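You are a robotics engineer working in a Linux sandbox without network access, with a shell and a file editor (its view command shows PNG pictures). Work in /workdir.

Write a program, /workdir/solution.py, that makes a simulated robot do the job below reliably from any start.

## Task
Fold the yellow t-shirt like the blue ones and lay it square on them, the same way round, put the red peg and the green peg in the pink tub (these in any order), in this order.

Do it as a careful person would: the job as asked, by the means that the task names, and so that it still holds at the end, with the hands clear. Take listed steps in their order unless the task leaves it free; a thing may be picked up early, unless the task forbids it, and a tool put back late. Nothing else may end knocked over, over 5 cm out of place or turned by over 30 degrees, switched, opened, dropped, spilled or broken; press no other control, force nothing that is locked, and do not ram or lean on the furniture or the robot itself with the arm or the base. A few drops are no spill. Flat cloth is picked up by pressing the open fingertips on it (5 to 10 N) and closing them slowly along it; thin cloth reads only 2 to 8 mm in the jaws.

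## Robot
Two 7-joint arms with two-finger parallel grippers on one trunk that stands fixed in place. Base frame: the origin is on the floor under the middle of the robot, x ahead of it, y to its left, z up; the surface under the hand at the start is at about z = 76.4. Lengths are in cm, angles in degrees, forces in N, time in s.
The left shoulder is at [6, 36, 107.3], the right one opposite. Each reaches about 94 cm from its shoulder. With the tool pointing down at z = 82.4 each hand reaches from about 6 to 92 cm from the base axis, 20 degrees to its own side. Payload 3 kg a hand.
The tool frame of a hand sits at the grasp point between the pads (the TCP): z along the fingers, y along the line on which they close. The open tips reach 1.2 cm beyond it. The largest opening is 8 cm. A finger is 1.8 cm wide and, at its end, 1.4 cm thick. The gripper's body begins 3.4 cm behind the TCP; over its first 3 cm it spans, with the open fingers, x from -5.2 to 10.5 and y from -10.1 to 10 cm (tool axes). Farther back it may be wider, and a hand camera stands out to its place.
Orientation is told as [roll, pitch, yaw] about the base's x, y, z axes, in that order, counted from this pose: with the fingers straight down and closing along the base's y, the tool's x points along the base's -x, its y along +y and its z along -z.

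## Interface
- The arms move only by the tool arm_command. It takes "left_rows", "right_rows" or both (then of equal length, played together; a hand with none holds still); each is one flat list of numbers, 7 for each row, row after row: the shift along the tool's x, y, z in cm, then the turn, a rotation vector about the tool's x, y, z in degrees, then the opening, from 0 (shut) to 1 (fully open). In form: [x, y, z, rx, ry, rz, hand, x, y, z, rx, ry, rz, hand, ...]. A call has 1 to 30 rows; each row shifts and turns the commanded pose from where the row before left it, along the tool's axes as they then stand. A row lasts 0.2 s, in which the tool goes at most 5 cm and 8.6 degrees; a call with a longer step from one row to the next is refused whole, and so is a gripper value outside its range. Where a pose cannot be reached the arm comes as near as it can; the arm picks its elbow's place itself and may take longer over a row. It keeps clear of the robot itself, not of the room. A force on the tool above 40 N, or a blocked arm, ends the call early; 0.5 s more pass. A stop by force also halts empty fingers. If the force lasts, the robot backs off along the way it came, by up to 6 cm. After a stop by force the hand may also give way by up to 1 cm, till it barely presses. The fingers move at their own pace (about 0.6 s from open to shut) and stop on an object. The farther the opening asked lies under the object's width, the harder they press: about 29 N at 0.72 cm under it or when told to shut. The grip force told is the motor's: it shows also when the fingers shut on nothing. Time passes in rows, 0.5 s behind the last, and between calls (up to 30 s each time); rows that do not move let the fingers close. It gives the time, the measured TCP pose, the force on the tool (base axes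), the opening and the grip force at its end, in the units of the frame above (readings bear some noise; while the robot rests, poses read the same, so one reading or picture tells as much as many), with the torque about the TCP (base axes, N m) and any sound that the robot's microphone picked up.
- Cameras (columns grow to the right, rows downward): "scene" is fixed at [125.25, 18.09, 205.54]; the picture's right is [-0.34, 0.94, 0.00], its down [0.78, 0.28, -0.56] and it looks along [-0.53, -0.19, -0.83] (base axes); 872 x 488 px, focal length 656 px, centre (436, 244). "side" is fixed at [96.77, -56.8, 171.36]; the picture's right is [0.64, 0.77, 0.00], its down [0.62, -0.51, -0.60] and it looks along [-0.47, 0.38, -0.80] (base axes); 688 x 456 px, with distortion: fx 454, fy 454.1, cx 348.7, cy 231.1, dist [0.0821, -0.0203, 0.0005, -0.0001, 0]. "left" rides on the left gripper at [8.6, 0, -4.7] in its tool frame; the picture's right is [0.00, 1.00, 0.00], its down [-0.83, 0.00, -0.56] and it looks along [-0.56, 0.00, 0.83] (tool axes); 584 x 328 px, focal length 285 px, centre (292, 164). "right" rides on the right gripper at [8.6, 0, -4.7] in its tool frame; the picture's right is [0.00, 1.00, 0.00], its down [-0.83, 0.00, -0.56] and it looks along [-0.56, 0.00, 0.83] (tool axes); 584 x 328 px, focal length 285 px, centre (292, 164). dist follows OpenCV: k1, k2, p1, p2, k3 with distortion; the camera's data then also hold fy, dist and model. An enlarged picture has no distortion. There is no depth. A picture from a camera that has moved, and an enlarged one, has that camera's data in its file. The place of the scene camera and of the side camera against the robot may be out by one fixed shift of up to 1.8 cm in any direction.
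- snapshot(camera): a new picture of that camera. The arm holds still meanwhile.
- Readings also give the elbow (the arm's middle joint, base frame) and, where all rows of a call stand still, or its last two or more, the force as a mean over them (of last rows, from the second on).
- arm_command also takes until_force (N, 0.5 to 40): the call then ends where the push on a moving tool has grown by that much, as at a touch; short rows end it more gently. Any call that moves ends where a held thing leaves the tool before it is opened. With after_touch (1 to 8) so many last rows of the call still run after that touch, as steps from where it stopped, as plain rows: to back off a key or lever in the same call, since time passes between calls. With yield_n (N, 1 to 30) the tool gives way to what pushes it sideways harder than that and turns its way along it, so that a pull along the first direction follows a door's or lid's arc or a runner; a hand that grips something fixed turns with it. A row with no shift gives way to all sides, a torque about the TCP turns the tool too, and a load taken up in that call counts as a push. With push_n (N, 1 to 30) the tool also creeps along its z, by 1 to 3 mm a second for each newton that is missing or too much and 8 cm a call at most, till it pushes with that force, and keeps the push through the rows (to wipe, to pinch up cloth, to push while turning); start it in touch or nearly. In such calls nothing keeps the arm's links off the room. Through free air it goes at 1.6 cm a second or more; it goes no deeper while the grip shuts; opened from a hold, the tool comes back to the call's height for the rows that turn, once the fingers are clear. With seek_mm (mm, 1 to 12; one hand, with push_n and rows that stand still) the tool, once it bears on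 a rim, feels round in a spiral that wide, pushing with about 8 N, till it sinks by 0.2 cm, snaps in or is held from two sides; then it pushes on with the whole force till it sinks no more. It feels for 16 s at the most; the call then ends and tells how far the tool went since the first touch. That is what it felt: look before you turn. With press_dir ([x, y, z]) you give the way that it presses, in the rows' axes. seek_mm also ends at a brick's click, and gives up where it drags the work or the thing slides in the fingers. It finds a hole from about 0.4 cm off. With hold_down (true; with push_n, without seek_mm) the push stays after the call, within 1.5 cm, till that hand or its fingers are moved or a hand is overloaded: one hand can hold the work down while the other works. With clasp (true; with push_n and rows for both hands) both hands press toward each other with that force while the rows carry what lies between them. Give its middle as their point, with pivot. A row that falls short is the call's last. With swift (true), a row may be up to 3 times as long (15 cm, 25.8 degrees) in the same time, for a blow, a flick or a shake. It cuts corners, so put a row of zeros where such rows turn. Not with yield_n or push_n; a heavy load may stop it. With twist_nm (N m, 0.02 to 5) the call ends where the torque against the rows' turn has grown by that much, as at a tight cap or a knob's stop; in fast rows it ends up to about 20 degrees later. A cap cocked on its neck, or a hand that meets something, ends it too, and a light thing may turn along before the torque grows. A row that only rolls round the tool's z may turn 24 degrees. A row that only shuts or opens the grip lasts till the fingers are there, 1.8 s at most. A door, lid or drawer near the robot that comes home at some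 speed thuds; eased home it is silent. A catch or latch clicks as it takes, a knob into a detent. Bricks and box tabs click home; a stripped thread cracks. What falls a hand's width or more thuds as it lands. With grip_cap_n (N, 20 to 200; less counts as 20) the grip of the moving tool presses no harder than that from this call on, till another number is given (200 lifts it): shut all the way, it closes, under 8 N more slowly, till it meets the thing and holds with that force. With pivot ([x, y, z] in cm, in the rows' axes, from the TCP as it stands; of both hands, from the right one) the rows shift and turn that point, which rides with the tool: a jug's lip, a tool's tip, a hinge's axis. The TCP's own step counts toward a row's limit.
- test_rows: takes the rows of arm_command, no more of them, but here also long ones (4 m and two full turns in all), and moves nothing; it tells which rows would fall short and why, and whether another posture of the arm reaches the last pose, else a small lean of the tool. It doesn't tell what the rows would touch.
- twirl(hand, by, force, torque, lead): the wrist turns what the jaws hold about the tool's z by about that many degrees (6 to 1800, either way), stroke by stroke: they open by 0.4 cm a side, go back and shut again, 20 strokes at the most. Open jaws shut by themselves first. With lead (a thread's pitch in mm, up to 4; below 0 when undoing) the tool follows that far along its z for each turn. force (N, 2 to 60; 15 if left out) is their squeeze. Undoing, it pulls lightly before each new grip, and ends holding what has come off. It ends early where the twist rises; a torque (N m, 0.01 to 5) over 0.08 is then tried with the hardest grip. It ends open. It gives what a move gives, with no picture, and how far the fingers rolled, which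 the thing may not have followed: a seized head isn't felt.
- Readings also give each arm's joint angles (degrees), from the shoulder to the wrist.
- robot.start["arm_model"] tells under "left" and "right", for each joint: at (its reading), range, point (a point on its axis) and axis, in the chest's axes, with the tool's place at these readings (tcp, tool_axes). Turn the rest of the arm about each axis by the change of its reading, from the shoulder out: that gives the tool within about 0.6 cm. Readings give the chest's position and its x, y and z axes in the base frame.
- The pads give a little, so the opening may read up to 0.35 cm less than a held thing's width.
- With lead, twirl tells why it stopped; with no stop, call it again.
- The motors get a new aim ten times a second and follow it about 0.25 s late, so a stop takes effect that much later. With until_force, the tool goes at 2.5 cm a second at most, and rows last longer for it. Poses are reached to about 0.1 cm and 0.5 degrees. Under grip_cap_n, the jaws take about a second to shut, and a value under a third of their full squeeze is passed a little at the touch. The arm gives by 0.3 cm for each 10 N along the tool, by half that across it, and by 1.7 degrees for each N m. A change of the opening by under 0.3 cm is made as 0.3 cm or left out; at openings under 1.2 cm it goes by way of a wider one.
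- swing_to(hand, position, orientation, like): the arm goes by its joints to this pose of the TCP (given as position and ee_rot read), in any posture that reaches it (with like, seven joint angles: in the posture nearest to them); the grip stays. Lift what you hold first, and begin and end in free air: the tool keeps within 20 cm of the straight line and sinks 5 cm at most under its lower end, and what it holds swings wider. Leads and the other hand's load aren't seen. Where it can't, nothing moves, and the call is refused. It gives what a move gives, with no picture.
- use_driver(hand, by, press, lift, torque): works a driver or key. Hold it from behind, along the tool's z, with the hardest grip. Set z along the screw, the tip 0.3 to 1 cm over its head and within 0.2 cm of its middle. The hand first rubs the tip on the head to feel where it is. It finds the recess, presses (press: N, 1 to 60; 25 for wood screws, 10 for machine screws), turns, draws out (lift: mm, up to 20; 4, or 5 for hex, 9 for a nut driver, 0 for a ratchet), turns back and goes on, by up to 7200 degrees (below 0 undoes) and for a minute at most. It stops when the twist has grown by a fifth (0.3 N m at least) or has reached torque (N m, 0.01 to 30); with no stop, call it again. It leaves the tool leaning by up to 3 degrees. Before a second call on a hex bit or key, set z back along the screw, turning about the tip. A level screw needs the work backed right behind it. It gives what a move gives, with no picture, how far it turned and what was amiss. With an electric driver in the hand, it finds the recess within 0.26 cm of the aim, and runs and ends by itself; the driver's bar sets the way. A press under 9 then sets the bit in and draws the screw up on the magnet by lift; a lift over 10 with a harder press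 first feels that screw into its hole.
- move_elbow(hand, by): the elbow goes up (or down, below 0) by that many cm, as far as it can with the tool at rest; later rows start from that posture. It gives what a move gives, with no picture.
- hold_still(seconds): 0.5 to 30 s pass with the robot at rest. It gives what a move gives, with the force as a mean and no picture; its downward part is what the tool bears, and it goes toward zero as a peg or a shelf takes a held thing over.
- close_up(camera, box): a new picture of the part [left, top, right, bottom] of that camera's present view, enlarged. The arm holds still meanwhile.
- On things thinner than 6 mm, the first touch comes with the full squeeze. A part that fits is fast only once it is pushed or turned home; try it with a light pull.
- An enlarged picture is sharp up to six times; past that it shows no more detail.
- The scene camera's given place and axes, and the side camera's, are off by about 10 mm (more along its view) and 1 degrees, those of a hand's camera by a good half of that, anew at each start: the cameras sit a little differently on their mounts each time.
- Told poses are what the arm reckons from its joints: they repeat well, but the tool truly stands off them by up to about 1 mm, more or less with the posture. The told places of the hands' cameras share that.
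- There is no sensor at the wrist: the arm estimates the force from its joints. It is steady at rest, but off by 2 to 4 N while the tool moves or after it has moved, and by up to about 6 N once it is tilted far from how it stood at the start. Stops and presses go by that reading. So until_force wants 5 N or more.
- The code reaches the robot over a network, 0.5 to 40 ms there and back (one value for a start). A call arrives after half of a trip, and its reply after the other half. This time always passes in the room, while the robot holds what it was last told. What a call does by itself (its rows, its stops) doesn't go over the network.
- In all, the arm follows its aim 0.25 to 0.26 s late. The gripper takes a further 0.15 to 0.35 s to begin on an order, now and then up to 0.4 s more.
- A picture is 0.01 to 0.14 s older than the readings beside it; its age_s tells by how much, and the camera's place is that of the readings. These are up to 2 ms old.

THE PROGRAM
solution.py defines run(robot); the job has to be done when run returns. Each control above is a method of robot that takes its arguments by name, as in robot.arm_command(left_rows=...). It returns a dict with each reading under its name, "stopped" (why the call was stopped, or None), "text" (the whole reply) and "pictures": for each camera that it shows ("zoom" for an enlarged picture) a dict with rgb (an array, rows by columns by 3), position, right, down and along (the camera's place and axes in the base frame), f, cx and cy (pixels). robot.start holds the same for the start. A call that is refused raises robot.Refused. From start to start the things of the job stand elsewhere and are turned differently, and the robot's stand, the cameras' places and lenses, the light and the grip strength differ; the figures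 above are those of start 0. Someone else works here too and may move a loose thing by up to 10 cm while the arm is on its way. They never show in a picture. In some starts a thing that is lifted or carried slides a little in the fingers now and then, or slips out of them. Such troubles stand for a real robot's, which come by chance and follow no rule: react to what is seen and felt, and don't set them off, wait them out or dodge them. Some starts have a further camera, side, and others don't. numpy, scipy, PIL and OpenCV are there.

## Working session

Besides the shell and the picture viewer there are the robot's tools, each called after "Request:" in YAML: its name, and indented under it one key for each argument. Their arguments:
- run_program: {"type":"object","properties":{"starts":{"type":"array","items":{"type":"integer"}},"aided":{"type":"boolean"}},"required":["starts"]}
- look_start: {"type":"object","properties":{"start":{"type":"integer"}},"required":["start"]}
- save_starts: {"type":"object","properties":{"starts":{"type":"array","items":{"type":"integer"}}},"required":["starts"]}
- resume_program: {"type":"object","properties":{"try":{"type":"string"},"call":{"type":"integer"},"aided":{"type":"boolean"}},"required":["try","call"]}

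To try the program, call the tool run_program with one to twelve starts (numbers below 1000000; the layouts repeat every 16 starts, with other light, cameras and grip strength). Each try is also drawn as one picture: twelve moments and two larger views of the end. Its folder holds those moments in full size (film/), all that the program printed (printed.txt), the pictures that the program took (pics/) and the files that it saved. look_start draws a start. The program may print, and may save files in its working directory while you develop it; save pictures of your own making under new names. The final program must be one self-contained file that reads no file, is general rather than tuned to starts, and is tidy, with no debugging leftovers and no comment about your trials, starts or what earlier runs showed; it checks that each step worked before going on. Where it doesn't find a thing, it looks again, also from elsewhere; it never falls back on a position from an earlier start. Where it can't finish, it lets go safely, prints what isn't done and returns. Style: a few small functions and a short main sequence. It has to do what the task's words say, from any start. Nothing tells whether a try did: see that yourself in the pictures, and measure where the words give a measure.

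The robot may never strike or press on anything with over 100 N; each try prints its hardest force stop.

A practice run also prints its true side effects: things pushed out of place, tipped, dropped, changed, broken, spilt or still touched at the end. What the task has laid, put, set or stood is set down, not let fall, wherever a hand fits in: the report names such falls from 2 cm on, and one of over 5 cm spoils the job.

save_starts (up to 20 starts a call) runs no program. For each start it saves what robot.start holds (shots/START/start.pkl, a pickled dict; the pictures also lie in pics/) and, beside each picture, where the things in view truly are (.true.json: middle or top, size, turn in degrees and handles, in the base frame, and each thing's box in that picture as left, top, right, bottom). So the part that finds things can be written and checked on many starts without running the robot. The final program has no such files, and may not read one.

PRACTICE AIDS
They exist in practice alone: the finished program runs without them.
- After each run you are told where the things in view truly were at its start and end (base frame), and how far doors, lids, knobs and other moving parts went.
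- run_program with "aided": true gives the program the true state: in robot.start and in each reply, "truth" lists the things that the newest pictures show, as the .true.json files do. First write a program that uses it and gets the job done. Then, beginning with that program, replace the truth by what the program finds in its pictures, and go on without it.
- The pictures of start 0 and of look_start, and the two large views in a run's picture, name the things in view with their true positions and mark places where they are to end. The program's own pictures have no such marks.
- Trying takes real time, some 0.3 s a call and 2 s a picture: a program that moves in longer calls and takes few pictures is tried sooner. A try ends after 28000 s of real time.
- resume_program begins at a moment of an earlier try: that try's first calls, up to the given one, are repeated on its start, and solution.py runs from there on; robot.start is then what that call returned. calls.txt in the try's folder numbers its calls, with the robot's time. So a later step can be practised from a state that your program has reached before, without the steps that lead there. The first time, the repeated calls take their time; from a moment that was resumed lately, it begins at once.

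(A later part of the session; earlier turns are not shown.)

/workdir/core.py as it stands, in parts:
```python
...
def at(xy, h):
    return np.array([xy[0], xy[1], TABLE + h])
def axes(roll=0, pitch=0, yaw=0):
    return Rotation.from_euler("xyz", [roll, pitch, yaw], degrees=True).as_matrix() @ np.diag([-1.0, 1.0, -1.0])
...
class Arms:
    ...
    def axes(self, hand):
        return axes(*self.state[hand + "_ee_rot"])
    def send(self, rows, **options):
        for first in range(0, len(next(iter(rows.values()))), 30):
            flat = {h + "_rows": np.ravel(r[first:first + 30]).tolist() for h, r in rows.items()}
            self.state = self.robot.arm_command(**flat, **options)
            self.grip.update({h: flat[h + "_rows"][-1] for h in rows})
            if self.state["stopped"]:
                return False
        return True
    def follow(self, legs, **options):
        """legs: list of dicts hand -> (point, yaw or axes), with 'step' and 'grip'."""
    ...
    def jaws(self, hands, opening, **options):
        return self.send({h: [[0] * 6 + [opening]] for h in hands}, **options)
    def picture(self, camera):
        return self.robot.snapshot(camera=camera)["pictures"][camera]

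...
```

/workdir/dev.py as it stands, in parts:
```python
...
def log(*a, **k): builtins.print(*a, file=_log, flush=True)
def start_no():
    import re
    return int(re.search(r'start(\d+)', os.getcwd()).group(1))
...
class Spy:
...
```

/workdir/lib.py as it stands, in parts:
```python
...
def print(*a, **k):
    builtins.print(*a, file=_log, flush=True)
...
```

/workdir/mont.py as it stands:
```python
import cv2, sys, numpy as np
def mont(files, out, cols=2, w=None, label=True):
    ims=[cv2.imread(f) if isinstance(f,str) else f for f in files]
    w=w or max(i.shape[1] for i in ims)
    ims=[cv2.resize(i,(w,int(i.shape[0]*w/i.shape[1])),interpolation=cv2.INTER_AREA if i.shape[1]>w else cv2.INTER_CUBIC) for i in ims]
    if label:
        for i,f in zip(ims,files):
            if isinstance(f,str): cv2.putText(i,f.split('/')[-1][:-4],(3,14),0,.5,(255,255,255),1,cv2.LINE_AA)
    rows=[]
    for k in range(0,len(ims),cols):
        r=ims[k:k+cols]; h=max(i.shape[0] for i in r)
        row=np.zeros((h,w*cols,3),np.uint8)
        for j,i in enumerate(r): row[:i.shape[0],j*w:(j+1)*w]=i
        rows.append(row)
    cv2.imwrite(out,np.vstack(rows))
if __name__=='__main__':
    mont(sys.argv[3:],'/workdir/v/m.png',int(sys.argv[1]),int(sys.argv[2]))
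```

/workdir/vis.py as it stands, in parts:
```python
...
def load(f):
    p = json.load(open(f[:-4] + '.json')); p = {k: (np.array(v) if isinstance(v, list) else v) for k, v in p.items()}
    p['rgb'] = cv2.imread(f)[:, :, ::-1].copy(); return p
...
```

View /workdir/v/m.png

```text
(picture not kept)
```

```bash
cd /workdir; cat > solution.py <<'EOF'
import sys; sys.path.insert(0, '/workdir')
from core import *
import dev
def trial(arms, hand, p, yaw, g, n, force=7):
    arms.follow([{hand: (at(p, 8), axes(yaw=yaw)), 'grip': g}, {hand: (at(p, 2.6), axes(yaw=yaw))}])
    rows = [[0, 0, .4, 0, 0, 0, g]] * 2 + [[0] * 6 + [g]] + [[0] * 6 + [g * (1 - (i + 1) / n)] for i in range(n)]
    arms.send({hand: rows}, push_n=force)
    o = arms.state[hand + '_opening']
    arms.follow([{hand: (at(p, 3), axes(yaw=yaw))}])
    log('RESULT', hand, p, yaw, g, n, force, o, arms.state[hand + '_opening'])
    arms.picture(hand)
    arms.jaws([hand], g)
    arms.follow([{hand: (at(p, 10), axes(yaw=yaw))}])
def run(robot):
    robot = dev.Spy(robot); arms = Arms(robot); k = dev.start_no()
    r = robot.test_rows(right_rows=[0, 0, 30, 0, 0, 0, 1, -60, 0, 0, 0, 0, 0, 1], left_rows=[0, 0, 0, 0, 0, 0, 1] * 2)
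    log({a: b for a, b in r.items() if a != 'pictures'})
    r = robot.test_rows(right_rows=[0, 0, 30, 0, 0, 0, 1])
    log({a: b for a, b in r.items() if a != 'pictures'})
    if k == 3:
        for p, yaw, g, n in (((41, -23), 0, .45, 1), ((41.5, -14), 90, .45, 3), ((42, -6), 90, .7, 1), ((42, 2), 90, .45, 6), ((51, -22), 90, .7, 4), ((51, -10), 90, .3, 4), ((51, 0), 90, 1, 1)):
            trial(arms, 'right', p, yaw, g, n)
    else:
        y = [t for t in robot.start['truth'] if t['name'] == 'yellow t-shirt'][0]
        log(y)
EOF
tail -12 runs/005_start7/log.txt | cut -c1-260
```

```text
match (0.9129511117935181, array([ 35.4, -26.8]), 128) (0.6334770321846008, array([ 53.1, -18. ]), 68)
#37 t=81.5 real 616 l19: [ 48.5 -21.5  87.6] [  -0.    0. -134.] F0.8 o3.65 r19: [ 30.5 -39.5  90.2] [ 1.  2. 35.] F3.0 o3.58   right hand out of reach, approached as far as the arm can: row 16 (row 16: the arm would meet the other arm; short by 1.1 cm and 1.0
#38 t=83.2 real 619 l4: [ 48.5 -21.6  85.8] [  -0.    0. -134.] F-0.1 o0.0 r4: [ 30.5 -39.4  89.4] [ 1.  2. 35.] F2.2 o0.0 {'push_n': 7}  left joints allow a turn about the tool's z of: [150.0, -90.0] right joints allow a turn about the tool's z of: [210.0, -1
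#39 t=87.6 real 628 l16: [ 35.4 -27.3 120.5] [  4.  -7. -90.] F0.1 o0.0 r16: [ 32.  -52.5 120.2] [-0.  0. 90.] F1.9 o0.0   left hand out of reach, approached as far as the arm can: row 14 (row 14: the arm would meet the other arm; short by 3.5 cm and 2.0 degre
#40 snapshot {'camera': 'left'} [[42.8, -46.7, 78.2], [51.6, -61.1, 76.6], [25.2, -49.9, 77.3], [59.8, -19.8, 77.4]] [37.5, -27.2, 76.7] 0.62 80.2
#41 snapshot {'camera': 'right'} [[42.8, -46.7, 78.2], [51.6, -61.1, 76.6], [25.2, -49.9, 77.3], [59.8, -19.8, 77.4]] [37.5, -27.2, 76.7] 0.62 80.2
#42 snapshot {'camera': 'scene'} [[42.8, -46.7, 78.2], [51.6, -61.1, 76.6], [25.2, -49.9, 77.3], [59.8, -19.8, 77.4]] [37.5, -27.2, 76.7] 0.62 80.2
#43 t=89.2 real 635 l17: [ 33.1 -27.4 119.5] [  3.  -6. -90.] F0.1 o0.0 r17: [ 29.4 -52.5 118.6] [ 0.  0. 90.] F2.2 o0.0   left hand out of reach, approached as far as the arm can: row 1 (row 1: the arm would meet the other arm; short by 1.6 cm and 1.0 degrees
#44 t=91.1 real 638 l1: [ 33.  -27.4 119.5] [  3.  -6. -90.] F-0.2 o4.0 r1: [ 29.4 -52.5 118.6] [ 0.  0. 90.] F2.2 o4.0   left joints allow a turn about the tool's z of: [210.0, -120.0] right joints allow a turn about the tool's z of: [0.0, -150.0]
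#45 t=94.3 real 643 l13: [ 40.   18.  111.4] [ 0.  0. -0.] F0.1 o8.0 r13: [ 50.7 -40.1 130.4] [-0. 26. -0.] F2.0 o8.0   left joints allow a turn about the tool's z of: [290.0, -80.0] right joints allow a turn about the tool's z of: [210.0, -200.0]
#46 snapshot {'camera': 'right'} [[42.8, -46.7, 78.2], [51.6, -61.1, 76.6], [25.2, -49.9, 77.3], [59.8, -19.8, 77.4]] [37.5, -27.2, 76.7] 0.62 80.2
#47 close_up {'camera': 'right', 'box': [120, 20, 464, 250]} [[42.8, -46.7, 78.2], [51.6, -61.1, 76.6], [25.2, -49.9, 77.3], [59.8, -19.8, 77.4]] [37.5, -27.2, 76.7] 0.62 80.2
```

Request:
resume_program:
  try: "005_start3"
  call: 36
  aided: true

```text
start 3: the program ran to its end; ended at 154 s after 44 calls; force stops 0; side effects: none; picture: runs/006_start3/film.png
truly, at the start (base frame, cm): yellow t-shirt middle [46.5, -57.2, 78.6], its own corners (two of the hem, then the upper outer ends) [[41.5, -59.7, 76.7], [46.9, -56.6, 76.6], [49.9, -63.3, 76.5], [41.8, -45.9, 76.6]], the middle of its top edge [51.0, -53.6, 76.6], 22% lying open; red peg middle [70.5, 26.5, 78.0], turned 0.0 degrees; pink tub top [70.5, 36.0, 77.6], turned -90.0 degrees; green peg middle [70.5, 21.5, 78.0], turned 0.0 degrees; folded blue t-shirt middle [49.6, 30.5, 80.3], turned -89.0 degrees; folded blue t-shirt middle [49.5, 29.7, 78.2], turned -91.0 degrees; washing board middle [57.0, 30.0, 76.8], turned -90.0 degrees; right tool box catch middle [73.8, -42.7, 89.6], turned to 0.0 degrees (shut 0.0, open 100.0); peg tub middle [70.5, 36.0, 79.2], turned -90.0 degrees
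truly, at the end (base frame, cm): yellow t-shirt middle [53.3, -10.9, 77.1], its own corners (two of the hem, then the upper outer ends) [[38.1, 4.3, 76.9], [38.0, -27.9, 76.8], [62.1, -33.7, 77.0], [55.2, 12.6, 77.4]], the middle of its top edge [51.2, -10.4, 77.3], 59% lying open; red peg middle [70.5, 26.5, 78.0], turned 0.0 degrees; pink tub top [70.5, 36.0, 77.6], turned -90.0 degrees; green peg middle [70.5, 21.5, 78.0], turned 0.0 degrees; folded blue t-shirt middle [49.5, 29.7, 78.2], turned -91.0 degrees; folded blue t-shirt middle [49.6, 30.5, 80.3], turned -89.0 degrees; washing board middle [57.0, 30.0, 76.8], turned -90.0 degrees; peg tub middle [70.5, 36.0, 79.2], turned -90.0 degrees
truly, parts that move: right tool box catch turns from 0 (shut) to 100 (open) degrees: 0 at the start, 0 to 0 on the way, 0 at the end; tool box lid turns from 0 (shut) to 105 (open) degrees: -0 at the start, -0 to -0 on the way, -0 at the end; left tool box catch turns from 0 (shut) to 100 (open) degrees: 0 at the start, 0 to 0 on the way, 0 at the end
```

```bash
cd /workdir; ls runs; sed -e 's/\(left\|right\) joints allow[^]]*]//g' runs/006*/log.txt | cut -c1-700 | grep -v snapshot
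```

```text
002_start0
003_start0
003_start1
003_start4
003_start7
004_start1
004_start2
004_start3
004_start4
005_start0
005_start1
005_start12
005_start13
005_start14
005_start2
005_start3
005_start4
005_start5
005_start6
005_start7
005_start9
006_start3
{'stopped': None, 'text': 'right hand would fall short: row 2 (row 2: the arm is stretched; short by 26.7 cm and 0.0 degrees; no clear posture reaches the last pose from here)', 'right hand would fall short': 'row 2 (row 2: the arm is stretched; short by 26.7 cm and 0.0 degrees; no clear posture reaches the last pose from here)', 'truth': [{'name': 'yellow t-shirt', 'centre': [57.8, -11.0, 76.9], 'corners': [[67.2, 12.5, 77.0], [38.8, 5.2, 77.3], [37.6, -26.5, 76.7], [67.2, -35.2, 78.1]], 'top_z': 79.4, 'own_corners': [[38.8, 5.2, 77.3], [37.6, -26.5, 76.7], [64.9, -35.0, 76.8], [65.1, 11.8, 77.6]], 'lies_open': 0.71, 'neck': [57.4, -10.2, 77.0]}, {'name': 'red peg', 'centre': [70.5, 26.5, 7
{'stopped': None, 'text': 'every row is in reach', 'every row is in reach': '', 'truth': [{'name': 'yellow t-shirt', 'centre': [57.8, -11.0, 76.9], 'corners': [[67.2, 12.5, 77.0], [38.8, 5.2, 77.3], [37.6, -26.5, 76.7], [67.2, -35.2, 78.1]], 'top_z': 79.4, 'own_corners': [[38.8, 5.2, 77.3], [37.6, -26.5, 76.7], [64.9, -35.0, 76.8], [65.1, 11.8, 77.6]], 'lies_open': 0.71, 'neck': [57.4, -10.2, 77.0]}, {'name': 'red peg', 'centre': [70.5, 26.5, 78.0], 'size': [6.0, 1.9, 1.6], 'yaw': 0.0, 'tilt': 0, 'foot_top_z': [77.2, 78.8]}, {'name': 'pink tub', 'top': [70.5, 36.0, 77.6], 'size': [7.2, 7.2], 'yaw': -90.0}, {'name': 'green peg', 'centre': [70.5, 21.5, 78.0], 'size': [6.0, 1.9, 1.6], 'yaw': 0.
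#3 t=78.1 real 6 r13: [ 41.  -23.   79.1] [ 0.  0. -0.] F0.0 o3.57  
#4 t=80.7 real 20 r4: [ 41.1 -23.   77.9] [ 0.  0. -0.] F4.4 o0.33 {'push_n': 7} 
#5 t=81.5 real 26 r1: [ 40.9 -23.1  79.1] [ 0. -0.  0.] F-1.8 o0.33  
RESULT right (41, -23) 0 0.45 1 7 0.33 0.33
#7 t=83.6 real 34 r1: [ 40.9 -22.9  79.2] [-0. -0.  0.] F-0.3 o3.63  
#8 t=84.5 real 36 r2: [ 41.1 -23.1  86.3] [0. 0. 0.] F-0.6 o3.63  
#9 t=87.6 real 39 r13: [ 41.5 -14.   79. ] [ 0.  0. 90.] F-0.2 o3.63  
#10 t=95.5 real 88 r6: [ 41.5 -13.9  77.9] [-0. -0. 90.] F7.3 o0.39 {'push_n': 7} 
#11 t=96.3 real 94 r1: [ 41.5 -14.1  79.3] [ 0.  0. 90.] F-2.6 o0.39  
RESULT right (41.5, -14) 90 0.45 3 7 0.39 0.39
#13 t=97.4 real 101 r1: [ 41.5 -14.1  79.3] [ 0.  0. 90.] F-2.5 o3.57  
#14 t=98.3 real 103 r2: [ 41.5 -13.9  86.4] [-0. -0. 90.] F0.2 o3.57  
#15 t=99.7 real 104 r4: [41.9 -6.  79. ] [ 0.  0. 90.] F0.9 o5.58  
#16 t=105.8 real 142 r4: [41.9 -6.  77.9] [-0.  0. 90.] F7.0 o0.63 {'push_n': 7} 
#17 t=107.0 real 151 r1: [42.  -6.  79.2] [ 0.  0. 90.] F-0.9 o0.36  
RESULT right (42, -6) 90 0.7 1 7 0.63 0.36
#19 t=108.6 real 157 r1: [42.  -6.  79.2] [ 0.  0. 90.] F-0.8 o5.64  
#20 t=109.5 real 159 r2: [42.  -6.  86.4] [ 0.  0. 90.] F-0.3 o5.64  
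#21 t=110.8 real 162 r4: [42.   2.  79.1] [ 0.  0. 90.] F0.7 o3.63  
#22 t=119.5 real 215 r9: [42.   2.1 77.9] [ 0.  0. 90.] F7.0 o0.36 {'push_n': 7} 
#23 t=120.2 real 220 r1: [42.   1.9 79. ] [ 0.  0. 90.] F-0.9 o0.36  
RESULT right (42, 2) 90 0.45 6 7 0.36 0.36
#25 t=121.4 real 226 r1: [42.   1.9 79. ] [ 0.  0. 90.] F-0.9 o3.57  
#26 t=122.3 real 228 r2: [41.9  2.  86.5] [ 0.  0. 90.] F-1.2 o3.57  
#27 t=124.5 real 231 r8: [ 51.2 -22.   79.1] [ 0.  0. 90.] F0.5 o5.58  
#28 t=132.8 real 279 r7: [ 51.3 -21.9  77.9] [ 0. -0. 90.] F7.1 o0.42 {'push_n': 7} 
#29 t=133.5 real 284 r1: [ 50.9 -22.   79.1] [ 0.  0. 90.] F-1.1 o0.42  
RESULT right (51, -22) 90 0.7 4 7 0.42 0.42
#31 t=135.0 real 294 r1: [ 50.9 -22.   79.1] [ 0.  0. 90.] F0.9 o5.58  
#32 t=136.0 real 299 r2: [ 50.9 -22.   86.3] [-0. -0. 90.] F-1.0 o5.58  
#33 t=137.5 real 302 r5: [51.  -9.9 79.1] [ 0.  0. 90.] F-1.0 o2.4  
#34 t=140.2 real 320 r7: [51.1 -9.9 77.9] [-0.  0. 90.] F7.2 o0.24 {'push_n': 7} 
#35 t=141.1 real 327 r1: [ 50.9 -10.   79.1] [ 0.  0. 90.] F-0.6 o0.21  
RESULT right (51, -10) 90 0.3 4 7 0.24 0.21
#37 t=142.2 real 333 r1: [ 50.9 -10.   79. ] [ 0.  0. 90.] F-0.8 o2.43  
#38 t=143.2 real 335 r2: [ 51.  -10.   86.4] [-0.  0. 90.] F-0.3 o2.43  
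#39 t=144.8 real 339 r5: [51.   0.1 79. ] [ 0. -0. 90.] F0.4 o8.01  
#40 t=151.0 real 382 r4: [51.1  0.1 78. ] [ 0. -0. 90.] F6.7 o0.48 {'push_n': 7} 
#41 t=151.7 real 388 r1: [50.9 -0.1 79. ] [ 0.  0. 90.] F-0.7 o0.45  
RESULT right (51, 0) 90 1 1 7 0.48 0.45
#43 t=153.2 real 398 r1: [50.9 -0.1 79. ] [ 0.  0. 90.] F-1.1 o8.01  
#44 t=154.2 real 401 r2: [51.   0.  86.4] [ 0. -0. 90.] F-1.6 o8.01  
```

```bash
cd /workdir; ls runs/006_start3/pics runs/006_start3/film; python3 mont.py 3 584 runs/006_start3/pics/*right.png $(ls runs/006_start3/film/*.png | tail -1)
```

```text
runs/006_start3/film:
00_0s.png
01_12s.png
02_28s.png
03_34s.png
04_48s.png
05_61s.png
06_74s.png
07_88s.png
08_106s.png
09_120s.png
10_140s.png
11_154s.png

runs/006_start3/pics:
048_right.json
048_right.png
055_right.json
055_right.png
063_right.json
063_right.png
070_right.json
070_right.png
077_right.json
077_right.png
084_right.json
084_right.png
091_right.json
091_right.png
098_right.json
098_right.png
```

View /workdir/v/m.png

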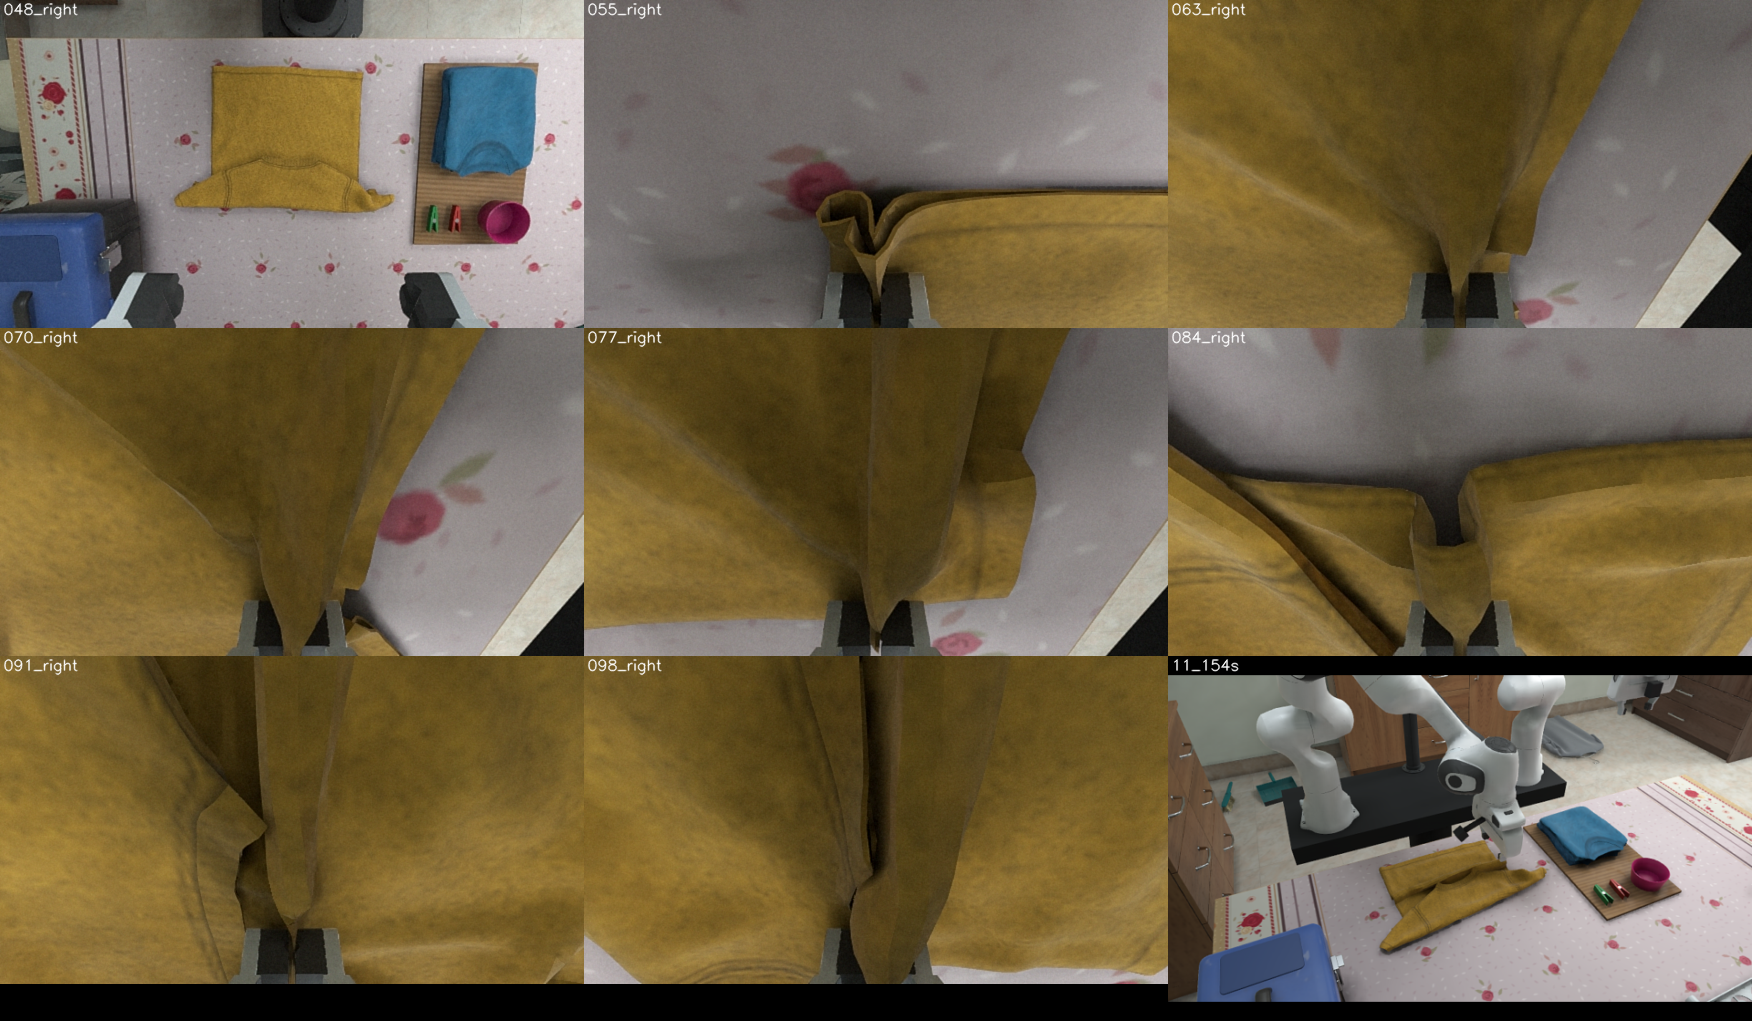

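```bash
cd /workdir; python3 - <<'EOF'
import pickle, json, glob, numpy as np
s = pickle.load(open('shots/0/start.pkl','rb'))
for h in ('left','right'):
    m = s['arm_model'][h]
    print(h, m if not isinstance(m, dict) else {k:(v if k!='joints' else [(j['at'], j['range']) for j in v]) for k,v in m.items()})
for k in range(16):
    T = {}
    for f in glob.glob(f'shots/{k}/pics/*.true.json'):
        d = json.load(open(f)); d = d if isinstance(d, list) else d.get('things', d)
        for t in d: T.setdefault(t['name'], t)
    g = lambda n: np.round(T[n].get('centre', T[n].get('top'))[:2]).astype(int).tolist() if n in T else None
    print(k, 'board', g('washing board'), T['washing board']['yaw'], 'pile', g('folded blue t-shirt'), 'heap', g('yellow t-shirt'), 'tub', g('peg tub'), 'red', g('red peg'), 'green', g('green peg'))
EOF
python3 mont.py 2 872 shots/7/pics/000_scene.png shots/13/pics/000_scene.png shots/14/pics/000_scene.png shots/9/pics/000_scene.png
```

```text
left {'at': [13.66, 18.54, 7.02, 90.91, -2.35, 70.71, 21.03], 'range': [[-164.0, 164.0], [-99.0, 99.0], [-164.0, 164.0], [6.0, 174.0], [-164.0, 164.0], [-33.0, 179.0], [-209.0, 119.0]], 'point': [[6.0, 36.0, 0.0], [6.0, 36.0, 0.0], [15.76, 33.63, 29.96], [23.07, 30.82, 27.36], [59.54, 17.11, 22.44], [59.54, 17.11, 22.44], [67.75, 13.94, 11.74]], 'axis': [[0.0, 0.0, -1.0], [0.2361, 0.9717, 0.0], [-0.3089, 0.0751, -0.9481], [0.347, 0.9371, -0.0389], [-0.8805, 0.3397, 0.3306], [0.3599, 0.933, -0.0002], [0.0002, 0.0001, 1.0]], 'slides': [False, False, False, False, False, False, False], 'tcp': [67.75, 13.94, 1.74], 'tool_axes': [[-1.0, 0.0012, 0.0002], [0.0012, 1.0, -0.0001], [-0.0002, -0.0001, -1.0]]}
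right {'at': [2.05, -18.13, 0.58, 134.26, 0.16, 64.01, 2.58], 'range': [[-164.0, 164.0], [-99.0, 99.0], [-164.0, 164.0], [6.0, 174.0], [-164.0, 164.0], [-33.0, 179.0], [-209.0, 119.0]], 'point': [[6.0, -36.0, 0.0], [6.0, -36.0, 0.0], [-3.82, -36.35, 30.03], [4.01, -35.99, 32.6], [42.08, -34.29, 23.09], [42.08, -34.29, 23.09], [50.84, -33.91, 12.37]], 'axis': [[0.0, 0.0, 1.0], [-0.0357, 0.9994, 0.0], [-0.3109, -0.0111, 0.9504], [-0.0453, 0.999, -0.0031], [0.8969, 0.0393, -0.4404], [-0.0441, 0.999, -0.0006], [-0.0025, -0.0007, -1.0]], 'slides': [False, False, False, False, False, False, False], 'tcp': [50.82, -33.92, 2.37], 'tool_axes': [[-1.0, 0.001, 0.0025], [0.001, 1.0, -0.0007], [-0.0025, -0.0007, -1.0]]}
0 board [62, 29] -82.0 pile [55, 28] heap [55, -59] tub [74, 36] red [76, 27] green [74, 20]
1 board [52, 38] -79.0 pile [45, 38] heap [41, -52] tub [64, 47] red [68, 37] green [65, 28]
2 board [52, 35] -90.0 pile [45, 36] heap [44, -52] tub [66, 41] red [66, 21] green [67, 32]
3 board [57, 30] -90.0 pile [50, 30] heap [46, -57] tub [70, 36] red [70, 26] green [70, 22]
4 board [57, 40] -90.0 pile [50, 40] heap [48, -46] tub [70, 46] red [70, 36] green [68, 31]
5 board [47, 40] -90.0 pile [40, 40] heap [40, -41] tub [60, 46] red [63, 33] green [57, 27]
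6 board [52, 36] -91.0 pile [45, 37] heap [43, -49] tub [66, 42] red [68, 26] green [62, 23]
7 board [47, 0] -90.0 pile [40, 0] heap [41, -87] tub [60, 6] red [60, -4] green [63, -11]
8 board [57, 38] -89.0 pile [50, 38] heap [49, -39] tub [70, 44] red [73, 35] green [70, 27]
9 board [47, 40] -90.0 pile [40, 40] heap [38, -43] tub [60, 46] red [62, 35] green [56, 30]
10 board [47, 40] -87.0 pile [40, 40] heap [36, -47] tub [60, 47] red [58, 26] green [58, 37]
11 board [62, 37] -94.0 pile [55, 38] heap [51, -46] tub [76, 42] red [75, 33] green [75, 23]
12 board [67, 30] -90.0 pile [60, 30] heap [54, -50] tub [80, 36] red [80, 26] green [79, 19]
13 board [47, 10] -92.0 pile [40, 10] heap [36, -78] tub [62, 15] red [60, 6] green [57, -2]
14 board [47, 0] -90.0 pile [40, 0] heap [42, -80] tub [60, 6] red [60, -4] green [61, -11]
15 board [62, 35] -90.0 pile [55, 36] heap [53, -48] tub [76, 41] red [76, 32] green [74, 24]
```

View /workdir/v/m.png

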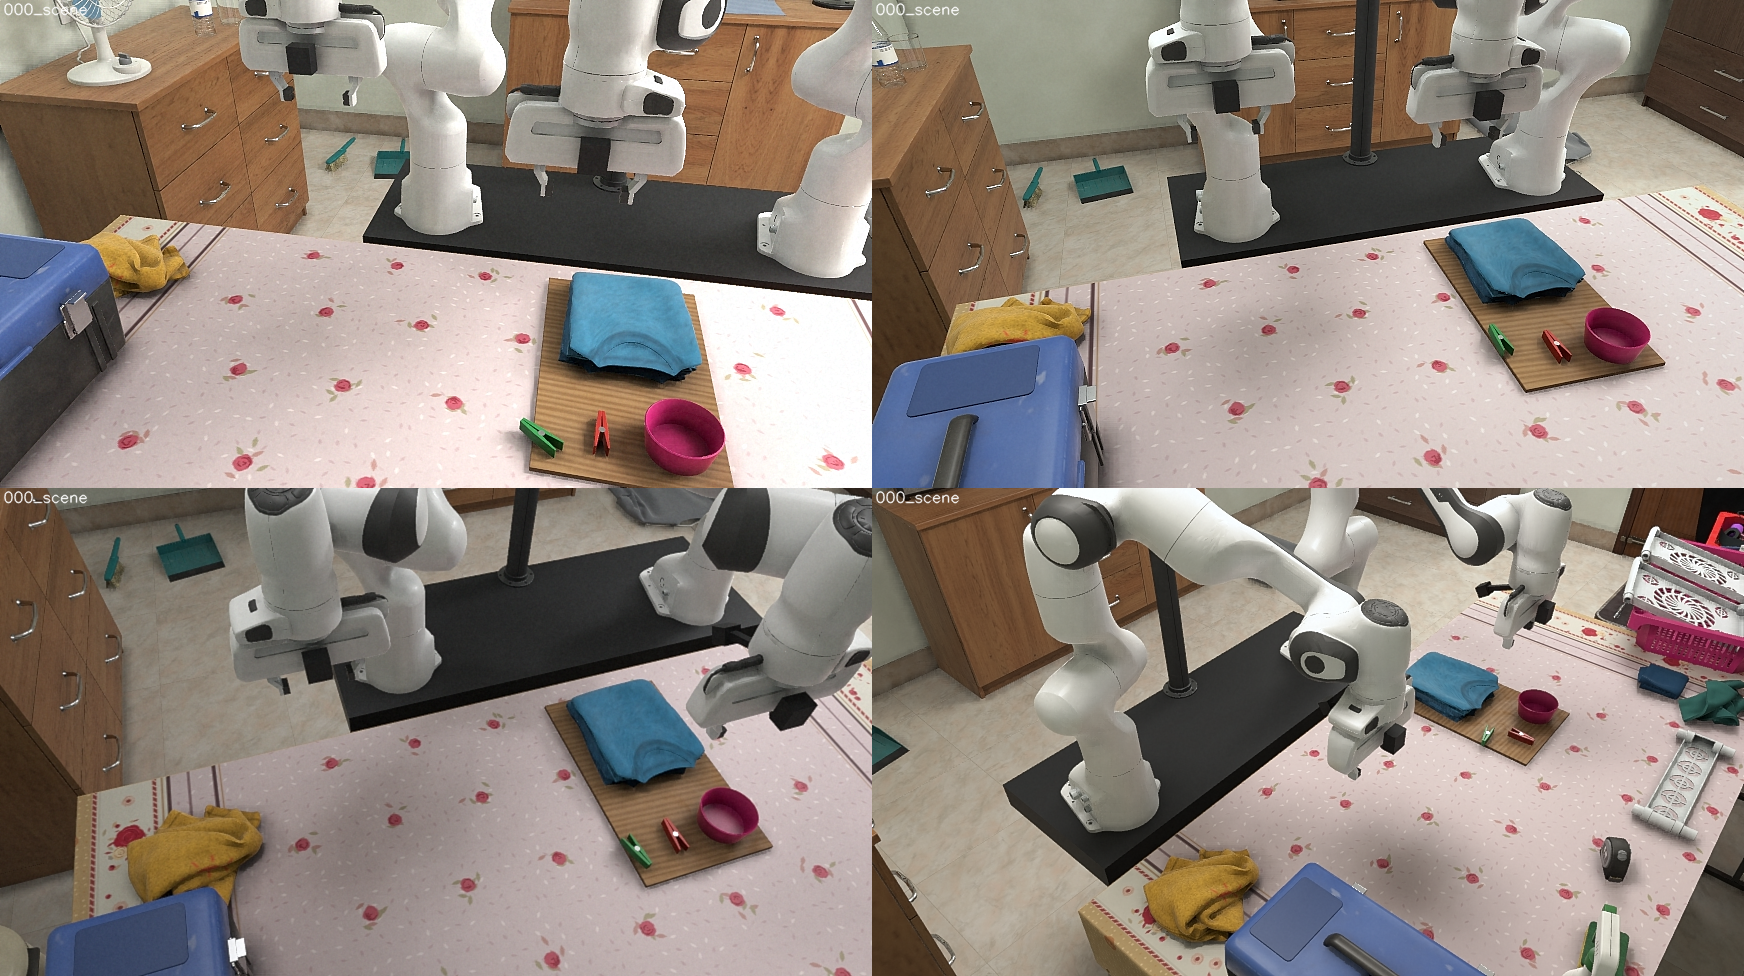

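```bash
cd /workdir; cp core.py core_old.py; cat > motion.py <<'EOF'
import numpy as np
from scipy.spatial.transform import Rotation

HANDS = ("left", "right")
SIDE = {"left": 1, "right": -1}
SHOULDER = {hand: np.array([6.0, 36.0 * SIDE[hand], 107.3]) for hand in HANDS}
TABLE = 76.4
def unit(v):
    return np.asarray(v, float) / (np.linalg.norm(v) + 1e-9)
def heading(v):
    return np.degrees(np.arctan2(v[1], v[0]))
def toward(a):
    return np.array([np.cos(np.radians(a)), np.sin(np.radians(a))])
def wrap(a, period=360):
    return (a + period / 2) % period - period / 2
def tilt(lean):
    return Rotation.from_rotvec([lean[1], -lean[0], 0], degrees=True).as_matrix()
def axes(p):
    return tilt(p[4:]) @ Rotation.from_euler("z", p[3], degrees=True).as_matrix() @ np.diag([-1.0, 1.0, -1.0])
def mid_yaw(hand, xy):
    return heading(xy[:2] - SHOULDER[hand][:2]) - 45 * SIDE[hand]
def pose(xy, height, yaw, lean=(0, 0)):
    return np.array([xy[0], xy[1], TABLE + height, yaw, *lean], float)
def stretch(hand, p):
    fingers, out = axes(p)[:, 2], p[:3] - SHOULDER[hand]
    flange = out - 21 * fingers
    return np.linalg.norm(flange - 8.8 * unit(flange - (flange @ fingers) * fingers))
def eased(hand, p, most=60):
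    out = unit(p[:2] - SHOULDER[hand][:2])
    for lean in range(0, most + 1, 2):
        q = p + [0, 0, 0, 0, *(lean * out)]
        if stretch(hand, q) < 69:
            break
    return q
def measured(state, hand):
    R = Rotation.from_euler("xyz", state[hand + "_ee_rot"], degrees=True).as_matrix()
    lean = -unit(R[:2, 2]) * np.degrees(np.arccos(min(1, R[2, 2])))
    position = np.array(state[hand + "_position"])
    mid = mid_yaw(hand, position)
    return np.array([*position, mid + wrap(heading((tilt(lean).T @ R)[:, 0]) - mid), *lean])
def row(a, b, grip):
    R = axes(a)
    return [*(R.T @ (b - a)[:3]), *Rotation.from_matrix(R.T @ axes(b)).as_rotvec(degrees=True), grip]
EOF
cat > solution.py <<'EOF'
import sys; sys.path.insert(0, '/workdir')
from motion import *
import dev, itertools, json
def rows(state, legs):
    now = {h: measured(state, h) for h in HANDS}; out = {h: [] for h in HANDS}
    for leg in legs:
        n = int(max(np.linalg.norm((leg[h] - now[h])[3:]) for h in HANDS) / 60) + 1
        for h in HANDS:
            P = np.linspace(now[h], leg[h], n + 1); out[h] += [row(a, b, 1) for a, b in zip(P, P[1:])]
        now = leg
    return {h + '_rows': np.ravel(out[h]).tolist() for h in HANDS}
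def run(robot):
    k = dev.start_no(); st = robot.start
    centres = [(x, y) for x in (35, 50, 65, 78) for y in (-20, -5)] + [(x, y) for x in (32, 42, 52, 60) for y in (-32, -40, -48)]
    res = []
    park = {h: pose((42, 30 * SIDE[h]), 30, -90 * SIDE[h]) for h in HANDS}
    for c in centres[k::10]:
        for phi, h, apart in itertools.product((0, 30, 60, 90, 120, 150, 180), (1.5, 42), (0, 15, 30)):
            def leg(height, span):
                return {n: eased(n, pose(np.array(c) + SIDE[n] * span / 2 * toward(phi), height, phi - (180 if n == 'left' else 0), -SIDE[n] * apart * toward(phi))) for n in HANDS}
            L = leg(h, 26)
            try: t = robot.test_rows(**rows(st, [park, leg(max(h, 12), 26), L]))['text']
            except robot.Refused as e: t = 'refused ' + str(e)
            res.append((c, phi, h, apart, t, [round(float(np.linalg.norm(L[n][4:]))) for n in HANDS]))
    json.dump(res, open('res.json', 'w'))
EOF
```

```text
(no output)
```

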